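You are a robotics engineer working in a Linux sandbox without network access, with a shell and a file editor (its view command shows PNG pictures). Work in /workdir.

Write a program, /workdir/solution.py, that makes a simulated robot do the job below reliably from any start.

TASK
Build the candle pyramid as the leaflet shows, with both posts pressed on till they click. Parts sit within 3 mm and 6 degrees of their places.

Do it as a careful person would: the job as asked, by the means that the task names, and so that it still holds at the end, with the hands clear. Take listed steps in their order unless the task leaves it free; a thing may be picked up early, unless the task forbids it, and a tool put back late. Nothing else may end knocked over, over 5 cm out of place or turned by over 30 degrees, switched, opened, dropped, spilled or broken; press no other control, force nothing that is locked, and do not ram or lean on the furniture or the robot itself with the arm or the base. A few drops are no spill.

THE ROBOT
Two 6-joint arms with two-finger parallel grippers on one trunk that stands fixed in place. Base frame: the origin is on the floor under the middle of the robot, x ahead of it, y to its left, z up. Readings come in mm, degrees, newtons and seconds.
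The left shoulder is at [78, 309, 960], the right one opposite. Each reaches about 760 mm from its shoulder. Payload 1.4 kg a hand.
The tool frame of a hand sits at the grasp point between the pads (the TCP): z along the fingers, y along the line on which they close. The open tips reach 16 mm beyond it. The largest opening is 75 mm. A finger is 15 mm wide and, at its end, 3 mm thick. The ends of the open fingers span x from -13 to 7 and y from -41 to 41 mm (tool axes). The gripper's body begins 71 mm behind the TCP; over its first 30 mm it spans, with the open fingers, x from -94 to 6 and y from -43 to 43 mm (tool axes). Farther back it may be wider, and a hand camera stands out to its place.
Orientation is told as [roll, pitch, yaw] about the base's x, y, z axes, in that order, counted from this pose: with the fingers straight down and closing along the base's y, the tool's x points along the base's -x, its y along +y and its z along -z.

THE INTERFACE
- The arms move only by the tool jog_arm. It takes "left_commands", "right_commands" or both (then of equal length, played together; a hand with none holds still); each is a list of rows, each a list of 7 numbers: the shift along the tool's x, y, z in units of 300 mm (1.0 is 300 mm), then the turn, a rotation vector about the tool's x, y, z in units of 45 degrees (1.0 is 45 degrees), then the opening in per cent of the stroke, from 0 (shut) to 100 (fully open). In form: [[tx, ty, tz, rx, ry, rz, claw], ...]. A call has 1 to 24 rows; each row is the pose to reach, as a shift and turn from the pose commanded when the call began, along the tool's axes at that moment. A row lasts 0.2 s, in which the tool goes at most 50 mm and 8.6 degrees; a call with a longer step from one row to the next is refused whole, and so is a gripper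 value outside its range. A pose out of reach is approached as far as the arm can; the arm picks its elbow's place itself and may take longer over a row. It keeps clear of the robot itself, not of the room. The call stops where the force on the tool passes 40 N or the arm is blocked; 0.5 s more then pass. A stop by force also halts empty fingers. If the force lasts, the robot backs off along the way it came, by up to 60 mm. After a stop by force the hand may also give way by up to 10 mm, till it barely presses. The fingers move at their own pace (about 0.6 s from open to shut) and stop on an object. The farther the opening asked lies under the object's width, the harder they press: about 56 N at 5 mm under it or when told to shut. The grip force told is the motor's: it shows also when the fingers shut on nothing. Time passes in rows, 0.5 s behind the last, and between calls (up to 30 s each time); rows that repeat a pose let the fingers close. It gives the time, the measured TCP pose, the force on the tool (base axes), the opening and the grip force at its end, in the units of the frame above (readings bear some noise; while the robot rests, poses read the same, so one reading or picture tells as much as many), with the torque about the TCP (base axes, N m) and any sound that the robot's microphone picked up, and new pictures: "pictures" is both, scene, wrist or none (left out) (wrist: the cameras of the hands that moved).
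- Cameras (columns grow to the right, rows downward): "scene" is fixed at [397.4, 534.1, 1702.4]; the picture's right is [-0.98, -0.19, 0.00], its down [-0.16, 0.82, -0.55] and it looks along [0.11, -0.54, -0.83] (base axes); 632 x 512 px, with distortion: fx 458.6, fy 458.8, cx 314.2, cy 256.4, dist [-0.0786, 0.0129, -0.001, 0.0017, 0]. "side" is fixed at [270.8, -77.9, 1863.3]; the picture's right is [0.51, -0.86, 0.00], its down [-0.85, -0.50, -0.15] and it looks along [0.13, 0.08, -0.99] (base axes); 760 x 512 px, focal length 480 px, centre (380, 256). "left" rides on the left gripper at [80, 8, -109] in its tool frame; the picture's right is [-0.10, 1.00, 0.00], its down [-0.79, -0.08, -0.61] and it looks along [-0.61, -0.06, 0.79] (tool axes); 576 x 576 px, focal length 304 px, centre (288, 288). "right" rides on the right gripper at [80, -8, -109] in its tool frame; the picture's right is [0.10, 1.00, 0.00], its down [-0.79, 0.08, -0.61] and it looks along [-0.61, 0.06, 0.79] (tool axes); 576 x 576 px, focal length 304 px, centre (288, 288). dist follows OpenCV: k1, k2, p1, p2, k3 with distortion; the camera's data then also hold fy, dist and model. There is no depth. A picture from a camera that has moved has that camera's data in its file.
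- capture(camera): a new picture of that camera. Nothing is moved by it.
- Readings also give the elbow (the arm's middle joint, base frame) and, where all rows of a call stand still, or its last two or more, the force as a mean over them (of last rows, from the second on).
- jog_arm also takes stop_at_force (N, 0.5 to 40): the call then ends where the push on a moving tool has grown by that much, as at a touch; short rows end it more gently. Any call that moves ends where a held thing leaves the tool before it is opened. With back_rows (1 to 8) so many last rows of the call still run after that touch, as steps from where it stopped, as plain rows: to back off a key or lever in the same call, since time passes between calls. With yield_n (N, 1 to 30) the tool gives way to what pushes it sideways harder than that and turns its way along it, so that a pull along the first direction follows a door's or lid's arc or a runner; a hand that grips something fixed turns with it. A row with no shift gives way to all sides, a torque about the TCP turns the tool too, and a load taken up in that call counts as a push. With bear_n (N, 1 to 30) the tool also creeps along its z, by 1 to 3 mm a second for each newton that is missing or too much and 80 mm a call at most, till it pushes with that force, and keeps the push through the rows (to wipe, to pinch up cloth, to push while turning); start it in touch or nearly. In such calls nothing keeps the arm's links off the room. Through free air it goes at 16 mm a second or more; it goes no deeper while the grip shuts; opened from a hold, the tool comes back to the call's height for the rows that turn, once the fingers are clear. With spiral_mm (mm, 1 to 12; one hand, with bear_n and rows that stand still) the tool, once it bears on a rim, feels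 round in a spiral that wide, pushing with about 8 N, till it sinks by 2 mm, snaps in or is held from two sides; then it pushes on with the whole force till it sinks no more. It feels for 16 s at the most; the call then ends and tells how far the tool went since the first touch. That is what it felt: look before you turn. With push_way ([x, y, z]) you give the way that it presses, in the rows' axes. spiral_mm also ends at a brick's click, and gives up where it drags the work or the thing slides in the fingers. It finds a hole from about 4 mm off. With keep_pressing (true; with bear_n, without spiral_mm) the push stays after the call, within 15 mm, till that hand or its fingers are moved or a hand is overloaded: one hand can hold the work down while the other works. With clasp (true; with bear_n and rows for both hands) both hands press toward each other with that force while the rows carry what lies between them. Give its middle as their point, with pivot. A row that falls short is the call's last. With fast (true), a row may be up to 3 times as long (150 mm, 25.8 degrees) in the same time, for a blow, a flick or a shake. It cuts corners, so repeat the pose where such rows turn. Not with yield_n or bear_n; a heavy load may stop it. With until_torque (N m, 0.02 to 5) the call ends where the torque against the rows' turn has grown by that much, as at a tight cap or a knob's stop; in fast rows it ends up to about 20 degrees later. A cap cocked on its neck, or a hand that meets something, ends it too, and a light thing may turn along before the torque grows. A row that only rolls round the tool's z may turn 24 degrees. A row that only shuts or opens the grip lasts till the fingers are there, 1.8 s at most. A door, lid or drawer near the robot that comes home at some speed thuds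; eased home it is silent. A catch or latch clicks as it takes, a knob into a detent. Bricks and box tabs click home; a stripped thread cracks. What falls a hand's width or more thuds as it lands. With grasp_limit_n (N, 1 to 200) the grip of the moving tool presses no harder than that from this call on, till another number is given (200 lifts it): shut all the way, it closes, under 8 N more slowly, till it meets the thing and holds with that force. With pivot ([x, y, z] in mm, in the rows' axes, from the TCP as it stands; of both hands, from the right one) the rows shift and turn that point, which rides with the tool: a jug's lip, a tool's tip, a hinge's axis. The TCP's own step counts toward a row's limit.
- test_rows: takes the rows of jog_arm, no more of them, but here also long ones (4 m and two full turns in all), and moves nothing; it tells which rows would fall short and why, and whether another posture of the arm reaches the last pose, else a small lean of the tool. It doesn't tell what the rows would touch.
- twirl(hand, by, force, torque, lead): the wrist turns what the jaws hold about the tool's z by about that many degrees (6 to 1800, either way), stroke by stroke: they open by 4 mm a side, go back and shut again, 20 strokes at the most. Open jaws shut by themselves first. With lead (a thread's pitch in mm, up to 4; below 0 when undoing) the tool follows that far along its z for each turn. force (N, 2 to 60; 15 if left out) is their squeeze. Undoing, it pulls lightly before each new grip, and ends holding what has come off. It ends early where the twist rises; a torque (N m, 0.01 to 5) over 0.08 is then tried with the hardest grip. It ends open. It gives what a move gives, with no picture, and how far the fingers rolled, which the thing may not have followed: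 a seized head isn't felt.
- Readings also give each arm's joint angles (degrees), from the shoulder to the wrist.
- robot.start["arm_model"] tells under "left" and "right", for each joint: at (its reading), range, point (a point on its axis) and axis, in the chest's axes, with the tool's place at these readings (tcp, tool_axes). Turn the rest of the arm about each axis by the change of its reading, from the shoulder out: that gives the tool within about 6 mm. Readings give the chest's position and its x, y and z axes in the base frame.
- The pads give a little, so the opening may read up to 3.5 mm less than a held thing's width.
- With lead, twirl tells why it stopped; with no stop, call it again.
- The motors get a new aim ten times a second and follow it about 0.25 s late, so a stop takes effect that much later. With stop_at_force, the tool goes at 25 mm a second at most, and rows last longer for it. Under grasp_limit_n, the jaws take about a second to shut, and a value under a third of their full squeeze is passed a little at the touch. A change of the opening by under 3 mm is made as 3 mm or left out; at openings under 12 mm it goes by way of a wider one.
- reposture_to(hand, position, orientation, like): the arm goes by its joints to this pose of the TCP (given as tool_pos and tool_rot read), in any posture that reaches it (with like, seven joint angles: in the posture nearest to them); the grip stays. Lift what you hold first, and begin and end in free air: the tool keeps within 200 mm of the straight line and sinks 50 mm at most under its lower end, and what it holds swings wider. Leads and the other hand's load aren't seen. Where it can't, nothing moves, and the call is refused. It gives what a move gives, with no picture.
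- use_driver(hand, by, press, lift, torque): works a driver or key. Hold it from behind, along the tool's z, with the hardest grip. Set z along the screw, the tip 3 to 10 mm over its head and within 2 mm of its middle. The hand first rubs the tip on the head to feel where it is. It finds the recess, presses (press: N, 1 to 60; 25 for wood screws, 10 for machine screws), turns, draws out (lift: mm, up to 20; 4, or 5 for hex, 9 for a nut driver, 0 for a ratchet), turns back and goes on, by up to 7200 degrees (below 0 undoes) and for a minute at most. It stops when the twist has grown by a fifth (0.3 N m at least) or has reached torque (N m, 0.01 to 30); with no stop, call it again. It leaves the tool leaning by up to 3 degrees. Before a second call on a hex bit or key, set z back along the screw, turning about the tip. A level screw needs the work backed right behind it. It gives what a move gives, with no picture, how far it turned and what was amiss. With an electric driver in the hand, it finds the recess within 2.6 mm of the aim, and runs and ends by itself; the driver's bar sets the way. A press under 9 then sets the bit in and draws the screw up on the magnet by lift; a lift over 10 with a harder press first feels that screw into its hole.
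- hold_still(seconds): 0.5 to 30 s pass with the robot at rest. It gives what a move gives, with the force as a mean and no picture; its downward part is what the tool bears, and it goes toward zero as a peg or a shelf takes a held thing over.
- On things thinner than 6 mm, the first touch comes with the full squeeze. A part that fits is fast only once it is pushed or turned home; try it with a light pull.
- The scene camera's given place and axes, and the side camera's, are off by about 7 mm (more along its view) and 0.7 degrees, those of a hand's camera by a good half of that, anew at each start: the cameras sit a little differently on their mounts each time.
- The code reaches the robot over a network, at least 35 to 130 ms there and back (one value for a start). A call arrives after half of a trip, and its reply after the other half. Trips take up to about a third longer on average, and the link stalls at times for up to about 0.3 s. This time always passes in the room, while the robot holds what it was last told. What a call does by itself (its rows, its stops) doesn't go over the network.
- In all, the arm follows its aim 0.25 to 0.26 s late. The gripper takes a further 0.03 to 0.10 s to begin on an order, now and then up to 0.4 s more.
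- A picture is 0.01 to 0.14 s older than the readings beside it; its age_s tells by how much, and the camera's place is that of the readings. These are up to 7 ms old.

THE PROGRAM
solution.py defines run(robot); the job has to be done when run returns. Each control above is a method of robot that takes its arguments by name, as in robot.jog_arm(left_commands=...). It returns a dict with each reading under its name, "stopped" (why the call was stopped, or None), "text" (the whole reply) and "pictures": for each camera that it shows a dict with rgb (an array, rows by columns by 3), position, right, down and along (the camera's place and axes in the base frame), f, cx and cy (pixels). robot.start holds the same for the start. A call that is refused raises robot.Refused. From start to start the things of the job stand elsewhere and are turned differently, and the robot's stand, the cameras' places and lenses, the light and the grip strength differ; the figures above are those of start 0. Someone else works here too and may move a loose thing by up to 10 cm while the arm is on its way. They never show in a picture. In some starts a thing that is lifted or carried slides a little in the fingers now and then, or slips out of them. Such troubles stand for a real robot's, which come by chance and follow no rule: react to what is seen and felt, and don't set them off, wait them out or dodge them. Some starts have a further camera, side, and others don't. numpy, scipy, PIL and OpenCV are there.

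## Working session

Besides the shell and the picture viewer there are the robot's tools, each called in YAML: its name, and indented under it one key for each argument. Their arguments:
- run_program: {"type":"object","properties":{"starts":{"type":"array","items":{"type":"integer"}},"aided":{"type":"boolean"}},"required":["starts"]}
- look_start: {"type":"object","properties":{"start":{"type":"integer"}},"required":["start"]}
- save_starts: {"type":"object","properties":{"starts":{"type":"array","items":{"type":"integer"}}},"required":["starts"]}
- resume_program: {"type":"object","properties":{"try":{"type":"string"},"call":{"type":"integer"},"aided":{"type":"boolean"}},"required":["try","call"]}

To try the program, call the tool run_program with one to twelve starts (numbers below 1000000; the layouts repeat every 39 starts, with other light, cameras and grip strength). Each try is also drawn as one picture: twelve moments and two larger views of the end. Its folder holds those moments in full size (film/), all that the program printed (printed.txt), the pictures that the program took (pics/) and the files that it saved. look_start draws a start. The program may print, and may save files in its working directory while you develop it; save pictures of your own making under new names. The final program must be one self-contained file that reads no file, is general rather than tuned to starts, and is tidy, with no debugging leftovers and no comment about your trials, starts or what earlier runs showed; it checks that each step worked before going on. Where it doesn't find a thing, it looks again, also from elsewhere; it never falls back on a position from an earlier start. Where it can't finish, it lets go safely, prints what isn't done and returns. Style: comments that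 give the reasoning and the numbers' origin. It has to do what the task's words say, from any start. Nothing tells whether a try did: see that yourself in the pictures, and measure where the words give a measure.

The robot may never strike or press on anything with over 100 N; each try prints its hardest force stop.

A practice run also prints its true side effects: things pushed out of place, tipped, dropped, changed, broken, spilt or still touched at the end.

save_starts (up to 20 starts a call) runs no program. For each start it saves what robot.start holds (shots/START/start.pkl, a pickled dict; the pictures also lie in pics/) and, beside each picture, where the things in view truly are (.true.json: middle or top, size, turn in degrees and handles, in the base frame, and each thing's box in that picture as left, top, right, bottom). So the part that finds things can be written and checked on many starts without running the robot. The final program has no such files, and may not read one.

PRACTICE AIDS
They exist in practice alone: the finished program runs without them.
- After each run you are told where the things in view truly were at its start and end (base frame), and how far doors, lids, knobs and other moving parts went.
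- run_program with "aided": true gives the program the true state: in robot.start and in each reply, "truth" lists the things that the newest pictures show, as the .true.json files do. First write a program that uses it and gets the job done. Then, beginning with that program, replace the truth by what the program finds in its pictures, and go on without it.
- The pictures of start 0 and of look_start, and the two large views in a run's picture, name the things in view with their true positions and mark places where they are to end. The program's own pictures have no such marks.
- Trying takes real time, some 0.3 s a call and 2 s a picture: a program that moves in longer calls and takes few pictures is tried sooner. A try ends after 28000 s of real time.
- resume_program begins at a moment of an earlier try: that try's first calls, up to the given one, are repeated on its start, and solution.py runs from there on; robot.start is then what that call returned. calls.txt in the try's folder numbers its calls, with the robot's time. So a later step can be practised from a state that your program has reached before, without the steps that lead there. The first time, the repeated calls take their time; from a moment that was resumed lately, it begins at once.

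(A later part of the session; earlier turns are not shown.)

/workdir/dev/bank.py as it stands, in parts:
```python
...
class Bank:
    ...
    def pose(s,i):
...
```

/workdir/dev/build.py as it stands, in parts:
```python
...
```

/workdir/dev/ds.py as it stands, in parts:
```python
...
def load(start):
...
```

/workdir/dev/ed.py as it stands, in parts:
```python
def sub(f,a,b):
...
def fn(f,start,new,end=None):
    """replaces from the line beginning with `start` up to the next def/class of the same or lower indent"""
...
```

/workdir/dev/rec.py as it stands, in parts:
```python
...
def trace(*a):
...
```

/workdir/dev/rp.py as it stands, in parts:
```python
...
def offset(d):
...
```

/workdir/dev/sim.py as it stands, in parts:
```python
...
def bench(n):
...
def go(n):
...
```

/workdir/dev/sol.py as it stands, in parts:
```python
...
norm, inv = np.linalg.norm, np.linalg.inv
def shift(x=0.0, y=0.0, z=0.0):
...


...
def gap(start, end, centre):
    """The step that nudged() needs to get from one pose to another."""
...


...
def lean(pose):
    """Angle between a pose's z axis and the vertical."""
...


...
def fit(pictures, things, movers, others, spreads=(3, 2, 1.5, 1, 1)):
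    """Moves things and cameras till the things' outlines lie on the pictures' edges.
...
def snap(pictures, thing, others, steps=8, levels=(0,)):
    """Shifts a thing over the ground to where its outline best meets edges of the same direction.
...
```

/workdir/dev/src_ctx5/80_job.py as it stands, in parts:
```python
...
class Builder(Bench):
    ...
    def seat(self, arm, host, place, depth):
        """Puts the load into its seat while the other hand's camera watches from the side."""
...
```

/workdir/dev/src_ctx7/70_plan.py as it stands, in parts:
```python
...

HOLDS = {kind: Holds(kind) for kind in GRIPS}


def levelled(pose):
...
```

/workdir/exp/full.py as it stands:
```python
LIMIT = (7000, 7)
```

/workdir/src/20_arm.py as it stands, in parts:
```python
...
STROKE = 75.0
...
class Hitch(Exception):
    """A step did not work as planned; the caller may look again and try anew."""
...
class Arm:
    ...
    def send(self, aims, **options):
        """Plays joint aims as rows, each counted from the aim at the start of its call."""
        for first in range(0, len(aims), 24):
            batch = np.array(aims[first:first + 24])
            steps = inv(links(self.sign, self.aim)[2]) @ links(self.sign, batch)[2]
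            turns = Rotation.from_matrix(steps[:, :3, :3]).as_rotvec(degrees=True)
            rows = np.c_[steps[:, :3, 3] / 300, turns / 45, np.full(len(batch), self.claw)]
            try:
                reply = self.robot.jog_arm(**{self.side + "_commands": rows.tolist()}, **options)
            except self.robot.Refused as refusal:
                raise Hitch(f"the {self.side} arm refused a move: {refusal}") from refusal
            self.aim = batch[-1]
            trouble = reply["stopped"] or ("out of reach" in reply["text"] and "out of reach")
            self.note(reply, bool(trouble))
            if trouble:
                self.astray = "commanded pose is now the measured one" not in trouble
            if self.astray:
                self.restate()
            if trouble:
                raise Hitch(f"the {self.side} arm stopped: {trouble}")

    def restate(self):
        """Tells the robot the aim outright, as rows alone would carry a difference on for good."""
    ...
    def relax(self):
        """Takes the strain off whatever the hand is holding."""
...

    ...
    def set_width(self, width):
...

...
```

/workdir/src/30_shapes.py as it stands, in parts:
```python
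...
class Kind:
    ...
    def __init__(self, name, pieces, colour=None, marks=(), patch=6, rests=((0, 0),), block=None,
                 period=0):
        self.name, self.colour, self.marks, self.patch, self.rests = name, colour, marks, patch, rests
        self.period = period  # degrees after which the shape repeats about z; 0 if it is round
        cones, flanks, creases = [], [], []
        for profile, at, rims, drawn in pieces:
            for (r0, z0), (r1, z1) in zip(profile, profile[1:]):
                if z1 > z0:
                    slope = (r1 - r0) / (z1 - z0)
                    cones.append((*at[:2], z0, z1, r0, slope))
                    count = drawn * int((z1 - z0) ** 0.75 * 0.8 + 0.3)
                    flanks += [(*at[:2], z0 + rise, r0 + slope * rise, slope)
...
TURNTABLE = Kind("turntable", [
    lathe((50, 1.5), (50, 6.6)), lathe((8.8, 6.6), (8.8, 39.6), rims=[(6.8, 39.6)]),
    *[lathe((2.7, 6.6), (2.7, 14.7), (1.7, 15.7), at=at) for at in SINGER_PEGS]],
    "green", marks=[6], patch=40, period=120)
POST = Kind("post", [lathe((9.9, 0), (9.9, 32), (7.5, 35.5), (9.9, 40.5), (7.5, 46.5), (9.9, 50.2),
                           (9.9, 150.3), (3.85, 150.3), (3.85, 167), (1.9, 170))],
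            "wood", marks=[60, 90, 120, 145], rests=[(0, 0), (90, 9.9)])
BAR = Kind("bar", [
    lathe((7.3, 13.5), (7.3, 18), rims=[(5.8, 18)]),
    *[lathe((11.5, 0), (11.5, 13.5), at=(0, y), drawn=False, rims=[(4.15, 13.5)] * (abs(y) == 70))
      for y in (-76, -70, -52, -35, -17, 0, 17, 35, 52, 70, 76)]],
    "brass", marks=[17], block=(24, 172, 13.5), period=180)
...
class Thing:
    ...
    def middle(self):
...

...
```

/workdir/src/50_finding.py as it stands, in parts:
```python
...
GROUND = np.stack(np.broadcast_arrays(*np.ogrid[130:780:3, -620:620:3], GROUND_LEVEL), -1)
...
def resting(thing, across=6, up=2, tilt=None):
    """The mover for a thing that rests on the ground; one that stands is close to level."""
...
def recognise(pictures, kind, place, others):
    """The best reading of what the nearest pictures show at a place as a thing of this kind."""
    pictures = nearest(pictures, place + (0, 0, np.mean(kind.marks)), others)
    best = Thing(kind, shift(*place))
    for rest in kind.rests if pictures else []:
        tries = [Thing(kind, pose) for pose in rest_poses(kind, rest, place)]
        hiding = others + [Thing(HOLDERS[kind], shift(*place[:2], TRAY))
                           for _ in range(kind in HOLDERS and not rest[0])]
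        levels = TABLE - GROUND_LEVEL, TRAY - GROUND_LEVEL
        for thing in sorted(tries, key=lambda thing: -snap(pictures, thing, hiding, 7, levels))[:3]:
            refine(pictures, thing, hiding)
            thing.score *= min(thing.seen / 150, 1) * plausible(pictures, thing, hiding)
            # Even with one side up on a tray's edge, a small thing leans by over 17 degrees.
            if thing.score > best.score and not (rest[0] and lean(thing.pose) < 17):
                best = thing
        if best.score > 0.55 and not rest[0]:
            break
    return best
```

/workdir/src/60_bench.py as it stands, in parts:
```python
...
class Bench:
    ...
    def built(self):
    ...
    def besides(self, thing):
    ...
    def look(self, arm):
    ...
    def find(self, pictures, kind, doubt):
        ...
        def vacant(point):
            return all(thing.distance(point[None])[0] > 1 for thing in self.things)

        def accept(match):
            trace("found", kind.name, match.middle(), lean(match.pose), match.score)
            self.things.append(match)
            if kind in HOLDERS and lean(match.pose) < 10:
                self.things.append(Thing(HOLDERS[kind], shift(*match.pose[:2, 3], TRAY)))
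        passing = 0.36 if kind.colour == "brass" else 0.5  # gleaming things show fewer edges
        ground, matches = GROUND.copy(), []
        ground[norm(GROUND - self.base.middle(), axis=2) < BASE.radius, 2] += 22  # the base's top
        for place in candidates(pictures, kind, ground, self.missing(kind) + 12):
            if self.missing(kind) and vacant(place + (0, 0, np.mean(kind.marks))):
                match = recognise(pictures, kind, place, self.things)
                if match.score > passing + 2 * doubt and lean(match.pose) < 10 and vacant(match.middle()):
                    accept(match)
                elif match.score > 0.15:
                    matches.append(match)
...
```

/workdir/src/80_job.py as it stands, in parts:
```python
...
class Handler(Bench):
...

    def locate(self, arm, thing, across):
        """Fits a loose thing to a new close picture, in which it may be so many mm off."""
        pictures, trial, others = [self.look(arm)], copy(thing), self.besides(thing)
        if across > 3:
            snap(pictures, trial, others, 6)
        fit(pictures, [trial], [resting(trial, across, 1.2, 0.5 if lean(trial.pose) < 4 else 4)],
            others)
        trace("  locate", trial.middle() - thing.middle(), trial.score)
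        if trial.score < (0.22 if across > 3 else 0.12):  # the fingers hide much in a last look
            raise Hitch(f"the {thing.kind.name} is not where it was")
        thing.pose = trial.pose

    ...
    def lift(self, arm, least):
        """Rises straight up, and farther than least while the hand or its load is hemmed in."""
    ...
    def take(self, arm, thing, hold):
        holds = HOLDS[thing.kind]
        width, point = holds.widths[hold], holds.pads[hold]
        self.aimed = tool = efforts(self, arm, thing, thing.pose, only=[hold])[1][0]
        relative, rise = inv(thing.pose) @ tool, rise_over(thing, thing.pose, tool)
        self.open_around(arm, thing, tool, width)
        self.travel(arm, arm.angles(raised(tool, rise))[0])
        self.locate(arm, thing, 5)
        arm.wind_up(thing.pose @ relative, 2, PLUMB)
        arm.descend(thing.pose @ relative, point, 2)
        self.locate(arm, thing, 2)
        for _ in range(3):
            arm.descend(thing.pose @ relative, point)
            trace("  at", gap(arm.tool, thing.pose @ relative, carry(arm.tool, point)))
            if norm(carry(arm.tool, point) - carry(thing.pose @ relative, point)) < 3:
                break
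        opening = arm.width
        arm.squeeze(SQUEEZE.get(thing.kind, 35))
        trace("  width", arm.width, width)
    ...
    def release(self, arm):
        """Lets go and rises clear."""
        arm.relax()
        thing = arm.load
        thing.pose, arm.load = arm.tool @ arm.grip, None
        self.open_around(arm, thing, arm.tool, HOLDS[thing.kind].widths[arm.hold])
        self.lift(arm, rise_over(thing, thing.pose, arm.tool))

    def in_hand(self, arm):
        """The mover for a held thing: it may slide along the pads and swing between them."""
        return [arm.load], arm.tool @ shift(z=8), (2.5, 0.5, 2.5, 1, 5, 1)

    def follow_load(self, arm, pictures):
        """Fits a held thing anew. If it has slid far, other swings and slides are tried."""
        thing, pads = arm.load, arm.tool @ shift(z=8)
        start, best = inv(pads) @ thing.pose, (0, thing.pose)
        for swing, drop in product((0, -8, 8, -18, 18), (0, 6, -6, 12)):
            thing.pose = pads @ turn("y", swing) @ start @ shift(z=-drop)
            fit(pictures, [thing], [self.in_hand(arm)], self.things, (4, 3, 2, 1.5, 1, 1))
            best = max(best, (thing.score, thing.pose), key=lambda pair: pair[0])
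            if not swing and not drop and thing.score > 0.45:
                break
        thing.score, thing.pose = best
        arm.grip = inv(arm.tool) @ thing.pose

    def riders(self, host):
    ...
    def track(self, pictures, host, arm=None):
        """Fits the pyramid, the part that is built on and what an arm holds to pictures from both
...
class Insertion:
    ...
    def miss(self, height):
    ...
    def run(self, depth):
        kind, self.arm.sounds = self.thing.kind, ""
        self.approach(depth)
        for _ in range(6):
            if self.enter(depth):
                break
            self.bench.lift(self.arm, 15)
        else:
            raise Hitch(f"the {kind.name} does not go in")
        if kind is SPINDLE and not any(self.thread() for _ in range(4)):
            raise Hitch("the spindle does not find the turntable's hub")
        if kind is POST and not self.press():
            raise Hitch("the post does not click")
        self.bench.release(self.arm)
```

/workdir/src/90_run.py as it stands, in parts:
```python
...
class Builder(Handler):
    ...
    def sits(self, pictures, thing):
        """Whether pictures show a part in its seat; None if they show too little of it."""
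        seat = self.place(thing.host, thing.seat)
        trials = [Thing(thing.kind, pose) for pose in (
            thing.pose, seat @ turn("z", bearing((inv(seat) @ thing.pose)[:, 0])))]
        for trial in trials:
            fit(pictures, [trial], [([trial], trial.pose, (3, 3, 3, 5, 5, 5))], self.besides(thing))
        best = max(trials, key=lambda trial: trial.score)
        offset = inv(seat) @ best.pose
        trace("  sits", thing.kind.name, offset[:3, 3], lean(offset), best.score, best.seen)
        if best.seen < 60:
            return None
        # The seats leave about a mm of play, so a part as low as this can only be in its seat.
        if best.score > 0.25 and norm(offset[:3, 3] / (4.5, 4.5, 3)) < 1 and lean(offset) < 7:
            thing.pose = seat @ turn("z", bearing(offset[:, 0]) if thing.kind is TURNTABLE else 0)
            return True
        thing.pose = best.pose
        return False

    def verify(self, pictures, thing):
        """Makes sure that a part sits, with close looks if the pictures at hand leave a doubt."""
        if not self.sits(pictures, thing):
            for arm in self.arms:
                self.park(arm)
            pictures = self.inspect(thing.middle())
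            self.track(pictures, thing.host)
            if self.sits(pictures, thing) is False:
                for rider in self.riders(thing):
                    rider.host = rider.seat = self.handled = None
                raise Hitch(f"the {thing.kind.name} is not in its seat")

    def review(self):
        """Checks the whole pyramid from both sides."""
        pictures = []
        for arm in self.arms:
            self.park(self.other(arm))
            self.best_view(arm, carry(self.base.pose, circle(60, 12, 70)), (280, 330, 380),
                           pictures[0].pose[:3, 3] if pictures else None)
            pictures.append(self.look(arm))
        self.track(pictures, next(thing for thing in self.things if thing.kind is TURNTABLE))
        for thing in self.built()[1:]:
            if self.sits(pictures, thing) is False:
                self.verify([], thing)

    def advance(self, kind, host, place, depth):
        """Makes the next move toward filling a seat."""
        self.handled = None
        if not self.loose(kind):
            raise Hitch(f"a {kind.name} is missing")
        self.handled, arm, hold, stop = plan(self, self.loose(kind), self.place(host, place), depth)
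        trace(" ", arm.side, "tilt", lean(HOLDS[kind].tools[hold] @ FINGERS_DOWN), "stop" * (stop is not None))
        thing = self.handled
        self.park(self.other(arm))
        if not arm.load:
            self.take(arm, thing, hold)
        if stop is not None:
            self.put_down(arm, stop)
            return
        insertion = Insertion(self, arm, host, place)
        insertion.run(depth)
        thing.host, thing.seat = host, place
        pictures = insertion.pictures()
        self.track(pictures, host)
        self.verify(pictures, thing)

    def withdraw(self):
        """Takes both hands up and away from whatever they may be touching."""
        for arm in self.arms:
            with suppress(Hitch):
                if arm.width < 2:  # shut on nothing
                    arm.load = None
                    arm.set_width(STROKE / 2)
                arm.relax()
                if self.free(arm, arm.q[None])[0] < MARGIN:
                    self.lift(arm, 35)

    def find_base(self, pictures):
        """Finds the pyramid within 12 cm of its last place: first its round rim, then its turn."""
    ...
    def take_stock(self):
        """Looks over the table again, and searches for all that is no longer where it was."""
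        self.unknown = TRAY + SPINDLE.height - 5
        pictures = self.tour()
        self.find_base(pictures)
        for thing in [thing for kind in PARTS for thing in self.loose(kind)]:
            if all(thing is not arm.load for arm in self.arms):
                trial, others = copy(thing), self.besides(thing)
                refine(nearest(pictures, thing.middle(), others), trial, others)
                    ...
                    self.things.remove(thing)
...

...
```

```bash
cd /workdir; sed -n '/^88 /,/^205 /p' runs/031_start1/trace.txt | cut -c1-120
```

```text
88 found cup [228.4 430.0 757.9] 43.17 0.55
88 == cup call 88
88 plan cup [228.4 430.0 757.9] 43.17 2.62
88   left tilt 48.00 
91   locate [-1.2 0.4 0.5] 0.25
94   locate [0.0 -0.8 0.1] 0.26
95   at [-1.3 -1.2 1.0 -0.3 -0.7 0.1]
96   width 18.60 19.20
103   track 0.67 0.57 [0.0 -0.1 -0.0 -0.2 0.0 0.0]
103   look [3.7 -4.7 46.1 -1.7 -0.6 1.0]
107   track 0.66 0.47 [-0.1 -0.0 0.0 -0.0 0.1 -0.0]
107   look [5.6 -4.4 29.3 -1.7 -0.7 0.6]
110   track 0.65 0.49 [-0.6 -0.1 0.2 -0.3 1.3 -0.0]
110   look [3.5 -2.6 19.3 -1.1 1.6 0.1]
111   mouth [2.8 0.5 1.8 -0.2 1.3 -0.1]
112   sunk [-1.1 0.2 -5.0 -0.3 2.4 -0.2]
113   again [-1.4 -0.1 -8.6 -0.2 2.4 -0.3]
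114   relaxed [-1.4 -0.2 -9.2 -0.3 2.4 -0.1]
119   track 0.63
119   sits cup [-1.0 -0.3 -0.9] 2.87 0.59 283
119 == cup call 119
119 plan cup [276.9 236.2 758.4] 2.01 0.65
119   left tilt 8.00 
126   locate [0.0 -2.0 0.3] 0.37
129   locate [-0.4 0.1 0.8] 0.37
130   at [-1.4 1.4 -0.2 -0.1 0.2 -0.1]
131   width 18.20 19.20
137   track 0.67 0.47 [0.2 -0.2 -0.2 -0.4 -0.1 -0.0]
137   look [-8.6 0.5 50.4 -3.0 0.2 -0.0]
141   track 0.67 0.45 [0.3 -0.1 -0.1 -0.1 -0.5 -0.0]
141   look [-3.3 -2.5 24.7 -0.0 1.5 -0.1]
144   track 0.68 0.53 [-0.0 -0.1 -0.1 -0.1 0.2 -0.0]
144   look [1.7 -4.8 20.9 -0.5 0.9 -0.0]
145   mouth [1.1 -0.9 3.3 1.0 1.1 0.0]
146   sunk [-0.2 0.8 -2.5 1.4 1.6 0.1]
147   again [-0.6 -0.9 -8.1 1.2 1.9 0.0]
148   relaxed [-0.6 -0.9 -8.6 1.2 1.9 0.0]
153   track 0.63
153   sits cup [-0.4 -0.2 -0.3] 0.75 0.53 290
153 == cup call 153
153 plan cup [258.8 303.1 759.1] 1.71 0.58
153   left tilt 4.00 
159   locate [0.2 -1.5 1.0] 0.52
162   locate [-0.8 0.7 2.0] 0.38
163   at [2.6 0.1 0.1 -0.3 -0.8 -0.3]
164   width 18.60 19.20
171   track 0.70 0.58 [0.1 0.2 -0.0 0.4 -0.2 -0.0]
171   look [-3.7 -7.0 34.1 -1.1 0.5 -0.1]
175   track 0.70 0.58 [0.0 0.1 -0.0 0.3 -0.1 -0.0]
175   look [-3.4 -3.2 18.4 -0.7 -0.2 -0.0]
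178   track 0.68 0.54 [0.0 0.0 0.0 0.1 -0.1 -0.0]
178   look [-0.1 -2.9 12.9 -0.2 -0.9 -0.1]
179   mouth [2.9 -1.4 0.9 0.3 -1.3 -0.0]
180   sunk [2.4 -1.3 -0.9 0.5 -1.2 -0.1]
181   again [2.9 -1.9 -0.9 0.6 -0.8 -0.0]
182   again [3.0 -2.1 -0.7 1.1 -0.4 -0.1]
183   again [3.0 -1.9 -0.8 1.3 -0.2 -0.0]
184   again [-3.8 2.8 -8.4 2.7 1.9 -0.2]
185   relaxed [-4.5 4.6 -8.6 3.0 2.1 -0.1]
190   track 0.69 0.55 [0.3 -0.3 0.3 -0.8 -1.0 0.0]
190   look [4.9 -9.8 24.0 -9.4 -10.2 0.5]
193   track 0.68 0.51 [-0.1 -0.1 -0.0 -0.2 0.2 -0.1]
193   look [3.4 -5.3 16.4 -10.8 -12.1 0.4]
194   mouth [-0.5 0.9 0.9 -9.0 -10.8 0.4]
195   sunk [0.8 -0.1 -2.2 -9.0 -10.9 0.3]
196   again [2.4 -1.1 -6.8 -9.2 -10.9 0.5]
197   again [1.9 -1.4 -6.9 -9.1 -10.8 0.4]
198   again [2.7 -1.5 -6.9 -8.9 -10.6 0.4]
199   again [2.0 -1.7 -7.1 -8.6 -10.1 0.4]
200   relaxed [1.1 -1.1 -6.9 -8.5 -10.1 0.4]
205   track 0.66
```

```bash
cd /workdir/dev; python - <<'E'
from ed import *
A,S,F,B,P,J,R='20_arm.py 30_shapes.py 50_finding.py 60_bench.py 70_plan.py 80_job.py 90_run.py'.split()
sub(A,'''            if self.astray:
                self.restate()
''','''            if self.astray:
                self.restate()
            if self.load and self.width < 1:
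                self.load, trouble = None, f"the {self.load.kind.name} has slipped out"
''')
sub(S,'''rests=[(0, 0), (90, 9.9)])''','''rests=[(0, 0), (90, 9.9), (12, 1)])''')
sub(F,'''not (rest[0] and lean(thing.pose) < 17)''','''not rest[0] > 17 > lean(thing.pose)''')
fn(J,'    def locate(','''    def locate(self, arm, thing, first):
        """Fits a loose thing to a new close picture. Seen from afar, it may have been taken to
        stand a tray's height higher or lower, so a first look also tries that."""
        pictures, others, trials = [self.look(arm)], self.besides(thing), []
        sight = pictures[0].pose[:3, 3] - thing.middle()
        for rise in (0, 9, -9, 4.5, -4.5) if first else [0]:
            trial = Thing(thing.kind, shift(*sight * rise / max(sight[2], 60)) @ thing.pose)
            if first:
                snap(pictures, trial, others, 6)
            tilt = 0.5 if lean(trial.pose) < 4 else 4
            fit(pictures, [trial], [resting(trial, 5 if first else 2, 1.2, tilt)], others)
            trials.append((trial.score - abs(rise) / 150, trial))
            if trial.score > 0.5:
                break
        best = max(trials, key=lambda pair: pair[0])[1]
        trace("  locate", best.middle() - thing.middle(), best.score)
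        # The fingers hide much in a last look.
        if best.score < thing.kind.passing - (0.13 if first else 0.24):
            raise Hitch(f"the {thing.kind.name} is not where it was")
        thing.pose = best.pose
''')
sub(J,'''        self.locate(arm, thing, 5)
        arm.wind_up''','''        self.locate(arm, thing, first=True)
        arm.wind_up''')
sub(J,'self.locate(arm, thing, 2)','self.locate(arm, thing, first=False)')
sub(J,'self.locate(arm, thing, 5)','self.locate(arm, thing, first=True)')
sub(S,'''        self.period = period  #''','''        self.passing = 0.36 if colour == "brass" else 0.5  # as a score; gleam hides many edges
        self.period = period  #''')
sub(B,'''        passing = 0.36 if kind.colour == "brass" else 0.5  # gleaming things show fewer edges
        ground, matches = GROUND.copy(), []''','''        ground, matches, passing = GROUND.copy(), [], kind.passing''')
sub(J,'''        arm.relax()
        trace("  relaxed", self.miss(depth))
        return self.miss(depth)[2] < -4 and norm(self.miss(0)[:2]) < 5
''','''        arm.relax()
        trace("  relaxed", self.miss(depth))
        if not self.entered(depth):  # the part may have turned in the fingers on its way in
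            self.look()
        return self.entered(depth)

    def entered(self, depth):
        return self.miss(depth)[2] < -4 and norm(self.miss(0)[:2]) < 5
''')
sub(J,'''            self.bench.lift(self.arm, 15)
''','''            self.bench.lift(self.arm, 15)
            self.look()
''')
sub(J,'''            raise Hitch("the post does not click")
        self.bench.release(self.arm)
''','''            raise Hitch("the post does not click")
''')
sub(R,'''        thing.host, thing.seat = host, place
''','''        thing.host, thing.seat = host, place
        self.release(arm)
''')
sub(P,'''

HOLDS = {''','''
    def nearest(self, grip, width):
        """The hold that is most like the way in which a thing has come to sit in the hand."""
        unlike = norm((inv(self.tools) - grip)[:, :3, 2:] * (60, 1), axis=(1, 2))
        return (unlike + abs(self.widths - width)).argmin()


HOLDS = {''')
sub(R,'''                if arm.width < 2:  # shut on nothing
                    arm.load = None
                    arm.set_width(STROKE / 2)
                arm.relax()
''','''                arm.relax()
            with suppress(Hitch):
                if arm.load and arm.load.host:
                    self.release(arm)
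                elif arm.load and arm.load.kind is not BAR:
                    arm.hold = HOLDS[arm.load.kind].nearest(arm.grip, arm.width)
                elif not arm.load and not arm.claw:
                    arm.set_width(STROKE / 2)
''')
sub(R,'''        if best.seen < 60:
            return None
        # The seats leave about a mm of play, so a part as low as this can only be in its seat.
        if best.score > 0.25 and norm(offset[:3, 3] / (4.5, 4.5, 3)) < 1 and lean(offset) < 7:
''','''        if best.seen < 60 and thing.kind is not POST:
            return None
        # The seats leave about a mm of play, so a part as low as this can only be in its seat.
        # A post has clicked, and pulling at it would lift the whole pyramid.
        if thing.kind is POST or (best.score > 0.25 and lean(offset) < 7
                                  and norm(offset[:3, 3] / (4.5, 4.5, 3)) < 1):
''')
sub(R,'''        self.track(pictures, next(thing for thing in self.things if thing.kind is TURNTABLE))
''','''        self.track(pictures, max(self.built(), key=lambda thing: thing.kind is TURNTABLE))
''')
E
grep -n "def release" -A9 ../src/80_job.py
```

```text
98:    def release(self, arm):
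99-        """Lets go and rises clear."""
100-        arm.relax()
101-        thing = arm.load
102-        thing.pose, arm.load = arm.tool @ arm.grip, None
103-        self.open_around(arm, thing, arm.tool, HOLDS[thing.kind].widths[arm.hold])
104-        self.lift(arm, rise_over(thing, thing.pose, arm.tool))
105-
106-    def in_hand(self, arm):
107-        """The mover for a held thing: it may slide along the pads and swing between them."""
```

```bash
cd /workdir/dev; python - <<'E'
from ed import *
A,S,F,B,P,J,R='20_arm.py 30_shapes.py 50_finding.py 60_bench.py 70_plan.py 80_job.py 90_run.py'.split()
sub(J,'''        arm.relax()
        thing = arm.load
        thing.pose, arm.load = arm.tool @ arm.grip, None
''','''        thing = arm.load
        with suppress(Hitch):
            arm.relax()
        thing.pose, arm.load = arm.tool @ arm.grip, None
''')
sub(R,'''                if arm.load and arm.load.host:
                    self.release(arm)
                elif arm.load and arm.load.kind is not BAR:''','''                if arm.load and arm.load.kind is not BAR:''')
sub(R,'rider.host = rider.seat = self.handled = None','rider.host = rider.seat = None')
sub(R,'''        thing.host, thing.seat = host, place
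''','''        thing.host, thing.seat, self.handled = host, place, None
''')
sub(R,'''        self.find_base(pictures)
''','''        self.find_base(pictures)
        with suppress(Hitch):
            self.review()
''')
E
python - <<'E'
import glob,re,collections
D=collections.defaultdict(list)
for f in sorted(glob.glob('/workdir/runs/03[01]*/trace.txt')):
    for l in open(f):
        w=l.replace('[',' ').replace(']',' ').split()
        if len(w)>2 and w[1]=='sits':
            x,y,z,t,s,n=map(float,w[3:9]);D[w[2]].append(s)
            if s<.4 or t>4 or (x*x+y*y)/20+z*z/9>.45: print(f[14:-10],l.strip())
print({k:len(v) for k,v in D.items()})
E
```

```text
030_start23 259   sits bar [-0.2 -2.0 -2.0] 1.31 0.68 334
030_start23 340   sits fan [-0.5 0.1 0.7] 0.39 0.37 6
031_start0 721   sits fan [0.0 0.4 0.2] 0.65 0.16 34
031_start1 664   sits post [-2.7 1.9 -0.5] 1.55 0.53 376
031_start1 831   sits fan [-0.0 0.0 0.0] 0.00 0.00 0
031_start16 516   sits singer [2.7 1.8 0.6] 0.30 0.55 344
031_start2 313   sits cup [-0.9 -0.3 1.1] 6.03 0.42 232
{'turntable': 17, 'post': 26, 'bar': 10, 'spindle': 9, 'fan': 10, 'cup': 40, 'singer': 30, 'candle': 36}
```

```bash
cd /workdir; python dev/build.py lib; cd dev; sed -i 's/a.note(r,bool(r\[.stopped.\] or .out of reach. in r\[.text.\]))/a.note(r,bool(r["stopped"] or "out of reach" in r["text"]))/' bank.py; (timeout 570 python sim.py $(seq 0 19) > /tmp/simA.txt 2>&1 &) ; timeout 570 python sim.py $(seq 20 38) > /tmp/simB.txt 2>&1; sleep 5; cat /tmp/simA.txt /tmp/simB.txt | cut -c1-330
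```

```text
0 OK [576. -29.] 0 |cup 2 2 1 1 |tur 1 |sin 10 1 2 |can 1 2 <locate candle seen 48> 0 1 |pos 3(48)s25 2(40)s20 |bar 4(40) |spi 3(60) |fan 3(52) <sits fan seen 0> calls 593 cpu 17
1 OK [341.  52.] -91 |cup 3 1 1 1 |tur 0 |sin 7 0 1 |can 0 0 0 0 |pos 0(24)s10 0(16)s8 |bar 1(16) |spi 1(36) |fan 0(16) calls 605 cpu 26
2 OK [391.  81.] 0 |cup 1 3 1 1 |tur 0 |sin 1 1 2 |can 0 0 0 0 |pos 1(36)s17 0(16)s9 |bar 2(28) |spi 2(44) |fan 0(16) <sits fan seen 0> calls 599 cpu 23
3 OK [437.  15.] -6 |cup 2 1 1 1 |tur 0 |sin 5 0 1 |can 0 0 0 0 |pos 1(32)s15 0(12)s9 |bar 2(24) |spi 2(44) |fan 1(28) <sits fan seen 0> calls 600 cpu 23
4 OK [460. -90.] 0 |cup 1 1 1 1 |tur 0 |sin 9* 4 0 0 |can 0 0 0 0 |pos 0(20)s10 0(20)s9 |bar 2(20) |spi 1(36) |fan 2(44) <sits fan seen 0> calls 620 cpu 26
5 OK [489.  61.] 179 |cup 1 1 1 1 |tur 0 |sin 1 1 1 |can 0 1 <locate candle seen 49> 0 0 |pos 2(44)s23 1(36)s17 |bar 4(36) |spi 3(56) |fan 1(32) <sits candle seen 44> <sits fan seen 0> calls 588 cpu 18
6 OK [460. -40.] 0 |cup 3 2 1 29* 1 |tur 0 |sin 13* 0 0 0 |can 0 0 0 0 |pos 0(28)s12 0(20)s9 |bar 2(24) |spi 2(40) |fan 1(36) <sits fan seen 0> calls 637 cpu 39
7 OK [516.  71.] 2 |cup 3 1 1 1 |tur 0 |sin 2 1 1 |can 1 0 0 0 |pos 1(36)s17 3(48)s25 |bar 4(44) |spi 3(60) |fan 1(32) <sits candle seen 48> <sits fan seen 0> calls 597 cpu 17
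8 OK [486.  57.] -83 |cup 1 1 1 1 |tur 0 |sin 1 0 2 |can 1 0 0 0 |pos 3(48)s25 2(44)s18 |bar 4(36) |spi 3(56) |fan 1(36) <sits fan seen 0> calls 588 cpu 18
9 OK [407.  -8.] 1 |cup 1 1 1 1 |tur 0 |sin 4 0 1 |can 0 0 0 0 |pos 0(8)s8 0(24)s10 |bar 1(16) |spi 1(40) |fan 1(24) <sits fan seen 0> calls 606 cpu 24
10 OK [423. -41.] -6 |cup 2 9* 2 1 1 |tur 0 |sin 0 0 2 |can 0 1 0 0 |pos 1(32)s14 1(32)s14 |bar 1(16) |spi 1(36) |fan 1(32) <sits candle seen 43> <sits fan seen 0> calls 613 cpu 28
11 OK [330.  58.] 173 |cup 1 1 1 1 |tur 0 |sin 0 1 1 |can 0 0 0 0 |pos 0(24)s11 0(16)s8 |bar 1(16) |spi 1(36) |fan 0(16) <sits fan seen 0> calls 603 cpu 24
12 OK [454.  53.] 0 |cup 1 1 1 1 |tur 0 |sin 11* 6 0 1 |can 0 0 0 0 |pos 2(40)s20 0(28)s12 |bar 3(32) |spi 2(48) |fan 1(24) <sits fan seen 0> calls 614 cpu 29
13 OK [374. -43.] -2 |cup 14* 3 1 1 1 |tur 0 |sin 0 0 0 |can 0 0 0 0 |pos 0(16)s9 0(8)s7 |bar 1(12) |spi 1(32) |fan 1(24) <sits fan seen 0> calls 630 cpu 34
14 OK [523.  21.] 87 |cup 1 1 1 1 |tur 0 |sin 11* 7 1 1 |can 1 1 0 0 |pos 3(48)s25 1(28)s12 |bar 4(44) |spi 3(56) |fan 1(40) <sits fan seen 0> calls 607 cpu 26
15 OK [397.  71.] -92 |cup 9* 2 1 1 1 |tur 0 |sin 7 0 1 |can 0 0 0 0 |pos 1(32)s14 0(24)s9 |bar 2(28) |spi 2(44) |fan 0(20) <sits fan seen 0> calls 618 cpu 28
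20 OK [476. -69.] 0 |cup 1 1 1 2 |tur 0 |sin 10* 0 0 1 |can 1 0 0 0 |pos 0(28)s12 0(20)s9 |bar 2(28) |spi 2(40) |fan 2(40) <sits fan seen 0> calls 616 cpu 21
21 OK [457.  21.] -2 |cup 1 1 1 1 |tur 0 |sin 0 0 1 |can 0 1 0 0 |pos 1(36)s17 0(20)s10 |bar 3(28) |spi 2(48) |fan 1(28) <sits fan seen 0> calls 592 cpu 20
22 OK [510. -40.] 0 |cup 4 1 1 1 |tur 0 |sin 14* 7 0 1 |can 1 <locate candle seen 49> 1 0 0 |pos 1(36)s17 1(32)s15 |bar 3(24) |spi 2(48) |fan 2(44) <sits fan seen 0> calls 617 cpu 25
23 OK [517. 123.] -86 |cup 1 1 1 1 |tur 0 |sin 0 1 3 |can 1 0 0 0 |pos 4(52)s15 1(36)s17 |bar 4(40) |spi 4(64) |fan 1(28) <sits fan seen 7> calls 592 cpu 18
24 OK [560.   5.] -97 |cup 8* 2 1 1 1 |tur 1 |sin 9* 10* 1 1 1 |can 1 1 0 1 |pos 4(52)s27 1(32)s15 |bar 4(40) |spi 3(60) |fan 2(48) <sits candle seen 49> <sits fan seen 0> calls 653 cpu 28
25 OK [386. 114.] -3 |cup 1 2 1 1 |tur 0 |sin 1 1 2 |can 0 0 0 0 |pos 1(28)s11 0(20)s10 |bar 1(16) |spi 2(48) |fan 0(16) <sits fan seen 0> calls 611 cpu 21
26 OK [473.   1.] -83 |cup 1 1 1 1 |tur 0 |sin 0 0 1 |can 1 0 0 0 |pos 2(36)s17 1(32)s14 |bar 2(24) |spi 2(48) |fan 1(32) <sits fan seen 0> calls 587 cpu 20
27 OK [379.  -9.] 1 |cup 1 1 1 1 |tur 0 |sin 8 1 1 |can 0 0 0 0 |pos 0(8)s8 0(20)s10 |bar 1(16) |spi 1(36) |fan 1(24) <sits fan seen 0> calls 612 cpu 26
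28 OK [547.  59.] -6 |cup 1 2 1 1 |tur 0 |sin 2 1 2 |can 1 1 <locate candle seen 48> 0 0 |pos 5(56)s30 1(36)s18 |bar 4(44) |spi 4(64) |fan 1(40) <sits fan seen 0> calls 591 cpu 18
29 OK [424. 108.] -3 |cup 1 1 1 1 |tur 0 |sin 1 1 1 |can 0 0 0 0 |pos 1(36)s17 0(24)s10 |bar 2(24) |spi 2(52) |fan 0(20) <sits fan seen 0> calls 594 cpu 21
30 OK [365. -37.] 1 |cup 1 1 1 1 |tur 0 |sin 0 0 1 |can 0 0 0 0 |pos 0(8)s7 0(16)s9 |bar 1(12) |spi 1(32) |fan 1(24) <sits fan seen 0> calls 601 cpu 22
31 OK [521.  10.] -1 |cup 2 1 1 1 |tur 0 |sin 2 1 1 |can 1 1 0 0 |pos 2(44)s23 1(32)s15 |bar 4(36) |spi 3(52) |fan 1(40) <sits fan seen 0> calls 580 cpu 18
32 OK [500. -36.] -95 |cup 1 1 1 1 |tur 0 |sin 7 0 1 |can 1 1 0 0 |pos 1(36)s17 0(20)s9 |bar 2(32) |spi 2(48) |fan 2(40) <sits fan seen 7> calls 599 cpu 19
33 OK [460. 110.] 0 |cup 1 1 1 1 |tur 0 |sin 0 1 1 |can 0 0 0 0 |pos 2(44)s18 1(28)s12 |bar 3(40) |spi 3(56) |fan 1(20) <sits fan seen 0> calls 596 cpu 23
34 OK [428.  19.] -1 |cup 1 1 1 1 |tur 0 |sin 0 0 1 |can 0 0 0 0 |pos 1(32)s14 0(12)s9 |bar 2(24) |spi 2(44) |fan 1(24) <sits fan seen 0> calls 591 cpu 22
35 OK [527.  60.] -10 |cup 1 2 1 1 |tur 0 |sin 2 3 1 |can 1 1 <locate candle seen 48> 0 0 |pos 4(52)s27 1(36)s18 |bar 4(44) |spi 3(60) |fan 1(36) <sits fan seen 0> calls 586 cpu 20
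36 OK [441. 110.] 79 |cup 1 1 1 1 |tur 0 |sin 10* 5 1 1 |can 0 0 0 0 |pos 2(40)s20 1(28)s12 |bar 1(28) |spi 3(56) |fan 0(20) <sits fan seen 0> calls 631 cpu 30
37 OK [608.  18.] -3 |cup 3 3 1 2 |tur 1 |sin 4 4 1 |can 2 <locate candle seen 43> 2 <locate candle seen 43> 0 1 <locate candle seen 49> |pos 6(60)s32 2(44)s23 |bar 5(52) |spi 4(68) <the spindle is not in its seat> 4(64) |fan 3(52) <sits fan seen 0> calls 640 cpu 18
38 OK [482. -85.] 93 |cup 10* 1 1 1 1 |tur 0 |sin 0 0 0 |can 0 1 <locate candle seen 49> 1 0 |pos 1(32)s15 1(32)s14 |bar 1(16) |spi 1(40) |fan 2(44) <sits fan seen 0> calls 611 cpu 23
```

```bash
cd /workdir/dev; tail -3 /tmp/simA.txt | cut -c1-200; (timeout 400 python sim.py 17 18 19 > /tmp/simA.txt 2>&1 &) ; timeout 400 python - <<'E' 2>&1 | cut -c1-300
from sim import *
import faulthandler;faulthandler.dump_traceback_later(150,exit=True)
go(37);T=sol.TRACE;i=[j for j,l in enumerate(T) if 'HITCH' in l][0];print('\n'.join(l for l in T[i-32:i+1] if 'track' not in l))
go(16)
E
cat /tmp/simA.txt | cut -c1-300
```

```text
14 OK [523.  21.] 87 |cup 1 1 1 1 |tur 0 |sin 11* 7 1 1 |can 1 1 0 0 |pos 3(48)s25 1(28)s12 |bar 4(44) |spi 3(56) |fan 1(40) <sits fan seen 0> calls 607 cpu 26
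15 OK [397.  71.] -92 |cup 9* 2 1 1 1 |tur 0 |sin 7 0 1 |can 0 0 0 0 |pos 1(32)s14 0(24)s9 |bar 2(28) |spi 2(44) |fan 0(20) <sits fan seen 0> calls 618 cpu 28
16 OK [343. -25.] -91 |cup 1 1 1 2 |tur 0 |sin 0 0 3 |can 0 0 0 0 |pos 0(12)s9 0(8)s7 |bar 1(8) |spi 1(32) |fan 0(20) calls 604 cpu 22
37 OK [608.  18.] -3 |cup 3 3 1 2 |tur 1 |sin 4 4 1 |can 2 <locate candle seen 43> 2 <locate candle seen 43> 0 1 <locate candle seen 49> |pos 6(60)s32 2(44)s23 |bar 5(52) |spi 4(68) <the spindle is not in its seat> 4(64) |fan 3(52) <sits fan seen 0> calls 640 cpu 18
494   sunk [0.0 -0.6 -5.3 -0.8 0.3 -0.1]
495   again [0.0 -0.9 -21.4 -1.5 1.4 -0.0]
496   relaxed [-0.1 -0.4 -22.6 -1.5 1.5 0.0]
501   sits bar [0.0 -0.6 -2.7] 2.09 0.60 200
501 == spindle
501 plan spindle [650.0 -336.0 839.2] 0.00 4.42
501   right tilt 68.00 
506   locate [0.0 0.0 0.0] 0.60
509   locate [0.0 0.0 0.0] 0.60
510   at [0.1 -1.8 -0.3 -0.3 0.1 -0.9]
511   width 13.60 13.60
517   look [-15.5 0.5 178.3 1.2 -0.7 1.8]
521   look [-12.7 3.2 162.9 0.6 -0.2 1.6]
524   look [-5.6 -0.2 153.8 0.1 -0.1 0.4]
525   mouth [-1.0 1.1 1.3 -0.2 -0.0 0.0]
526   sunk [-0.4 0.2 -5.3 -0.5 0.4 -0.1]
527   again [-0.8 0.4 -21.8 -1.2 1.7 -0.1]
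528   relaxed [-0.3 0.0 -22.8 -1.2 1.7 -0.2]
531   look [-5.8 -1.8 19.5 -1.4 2.1 -0.1]
534   look [-0.9 1.7 31.6 -0.2 -0.1 0.1]
537   look [1.0 0.3 3.7 0.1 -0.3 0.0]
542   sits spindle [2.3 -2.5 2.2] 0.23 0.60 200
552   sits spindle [2.3 -2.5 2.2] 0.23 0.60 200
552 HITCH the spindle is not in its seat
16 OK [343. -25.] -91 |cup 1 1 1 2 |tur 0 |sin 0 0 3 |can 0 0 0 0 |pos 0(12)s9 0(8)s7 |bar 1(8) |spi 1(32) |fan 0(20) calls 604 cpu 23
17 OK [431. 113.] 97 |cup 1 1 1 1 |tur 0 |sin 1 1 1 |can 0 0 0 0 |pos 1(36)s17 0(24)s10 |bar 2(32) |spi 3(52) |fan 0(20) <sits fan seen 0> calls 601 cpu 20
18 OK [589.  72.] 0 |cup 2 3 1 1 |tur 1 |sin 6 3 1 |can 1 <locate candle seen 49> 2 <locate candle seen 43> 0 0 |pos 7(60)s32 3(48)s24 |bar 5(52) |spi 5(68) |fan 2(44) <sits fan seen 0> calls 593 cpu 17

18 OK [589.  72.] 0 |cup 2 3 1 1 |tur 1 |sin 6 3 1 |can 1 <locate candle seen 49> 2 <locate candle seen 43> 0 0 |pos 7(60)s32 3(48)s24 |bar 5(52) |spi 5(68) |fan 2(44) <sits fan seen 0> calls 593 cpu 17
```

```bash
cd /workdir/dev; python - <<'E'
from ed import *
sub('80_job.py','''        thing.score, thing.pose = best
''','''        thing.score, thing.pose = best
        trace("  load", thing.score, gap(start, inv(pads) @ thing.pose, np.zeros(3)))
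''')
E
cd ..; echo "LIMIT = (5000, 4)" > exp/full.py; python dev/build.py lib; python dev/build.py dev exp/full.py
```

```text
1956 lines
```

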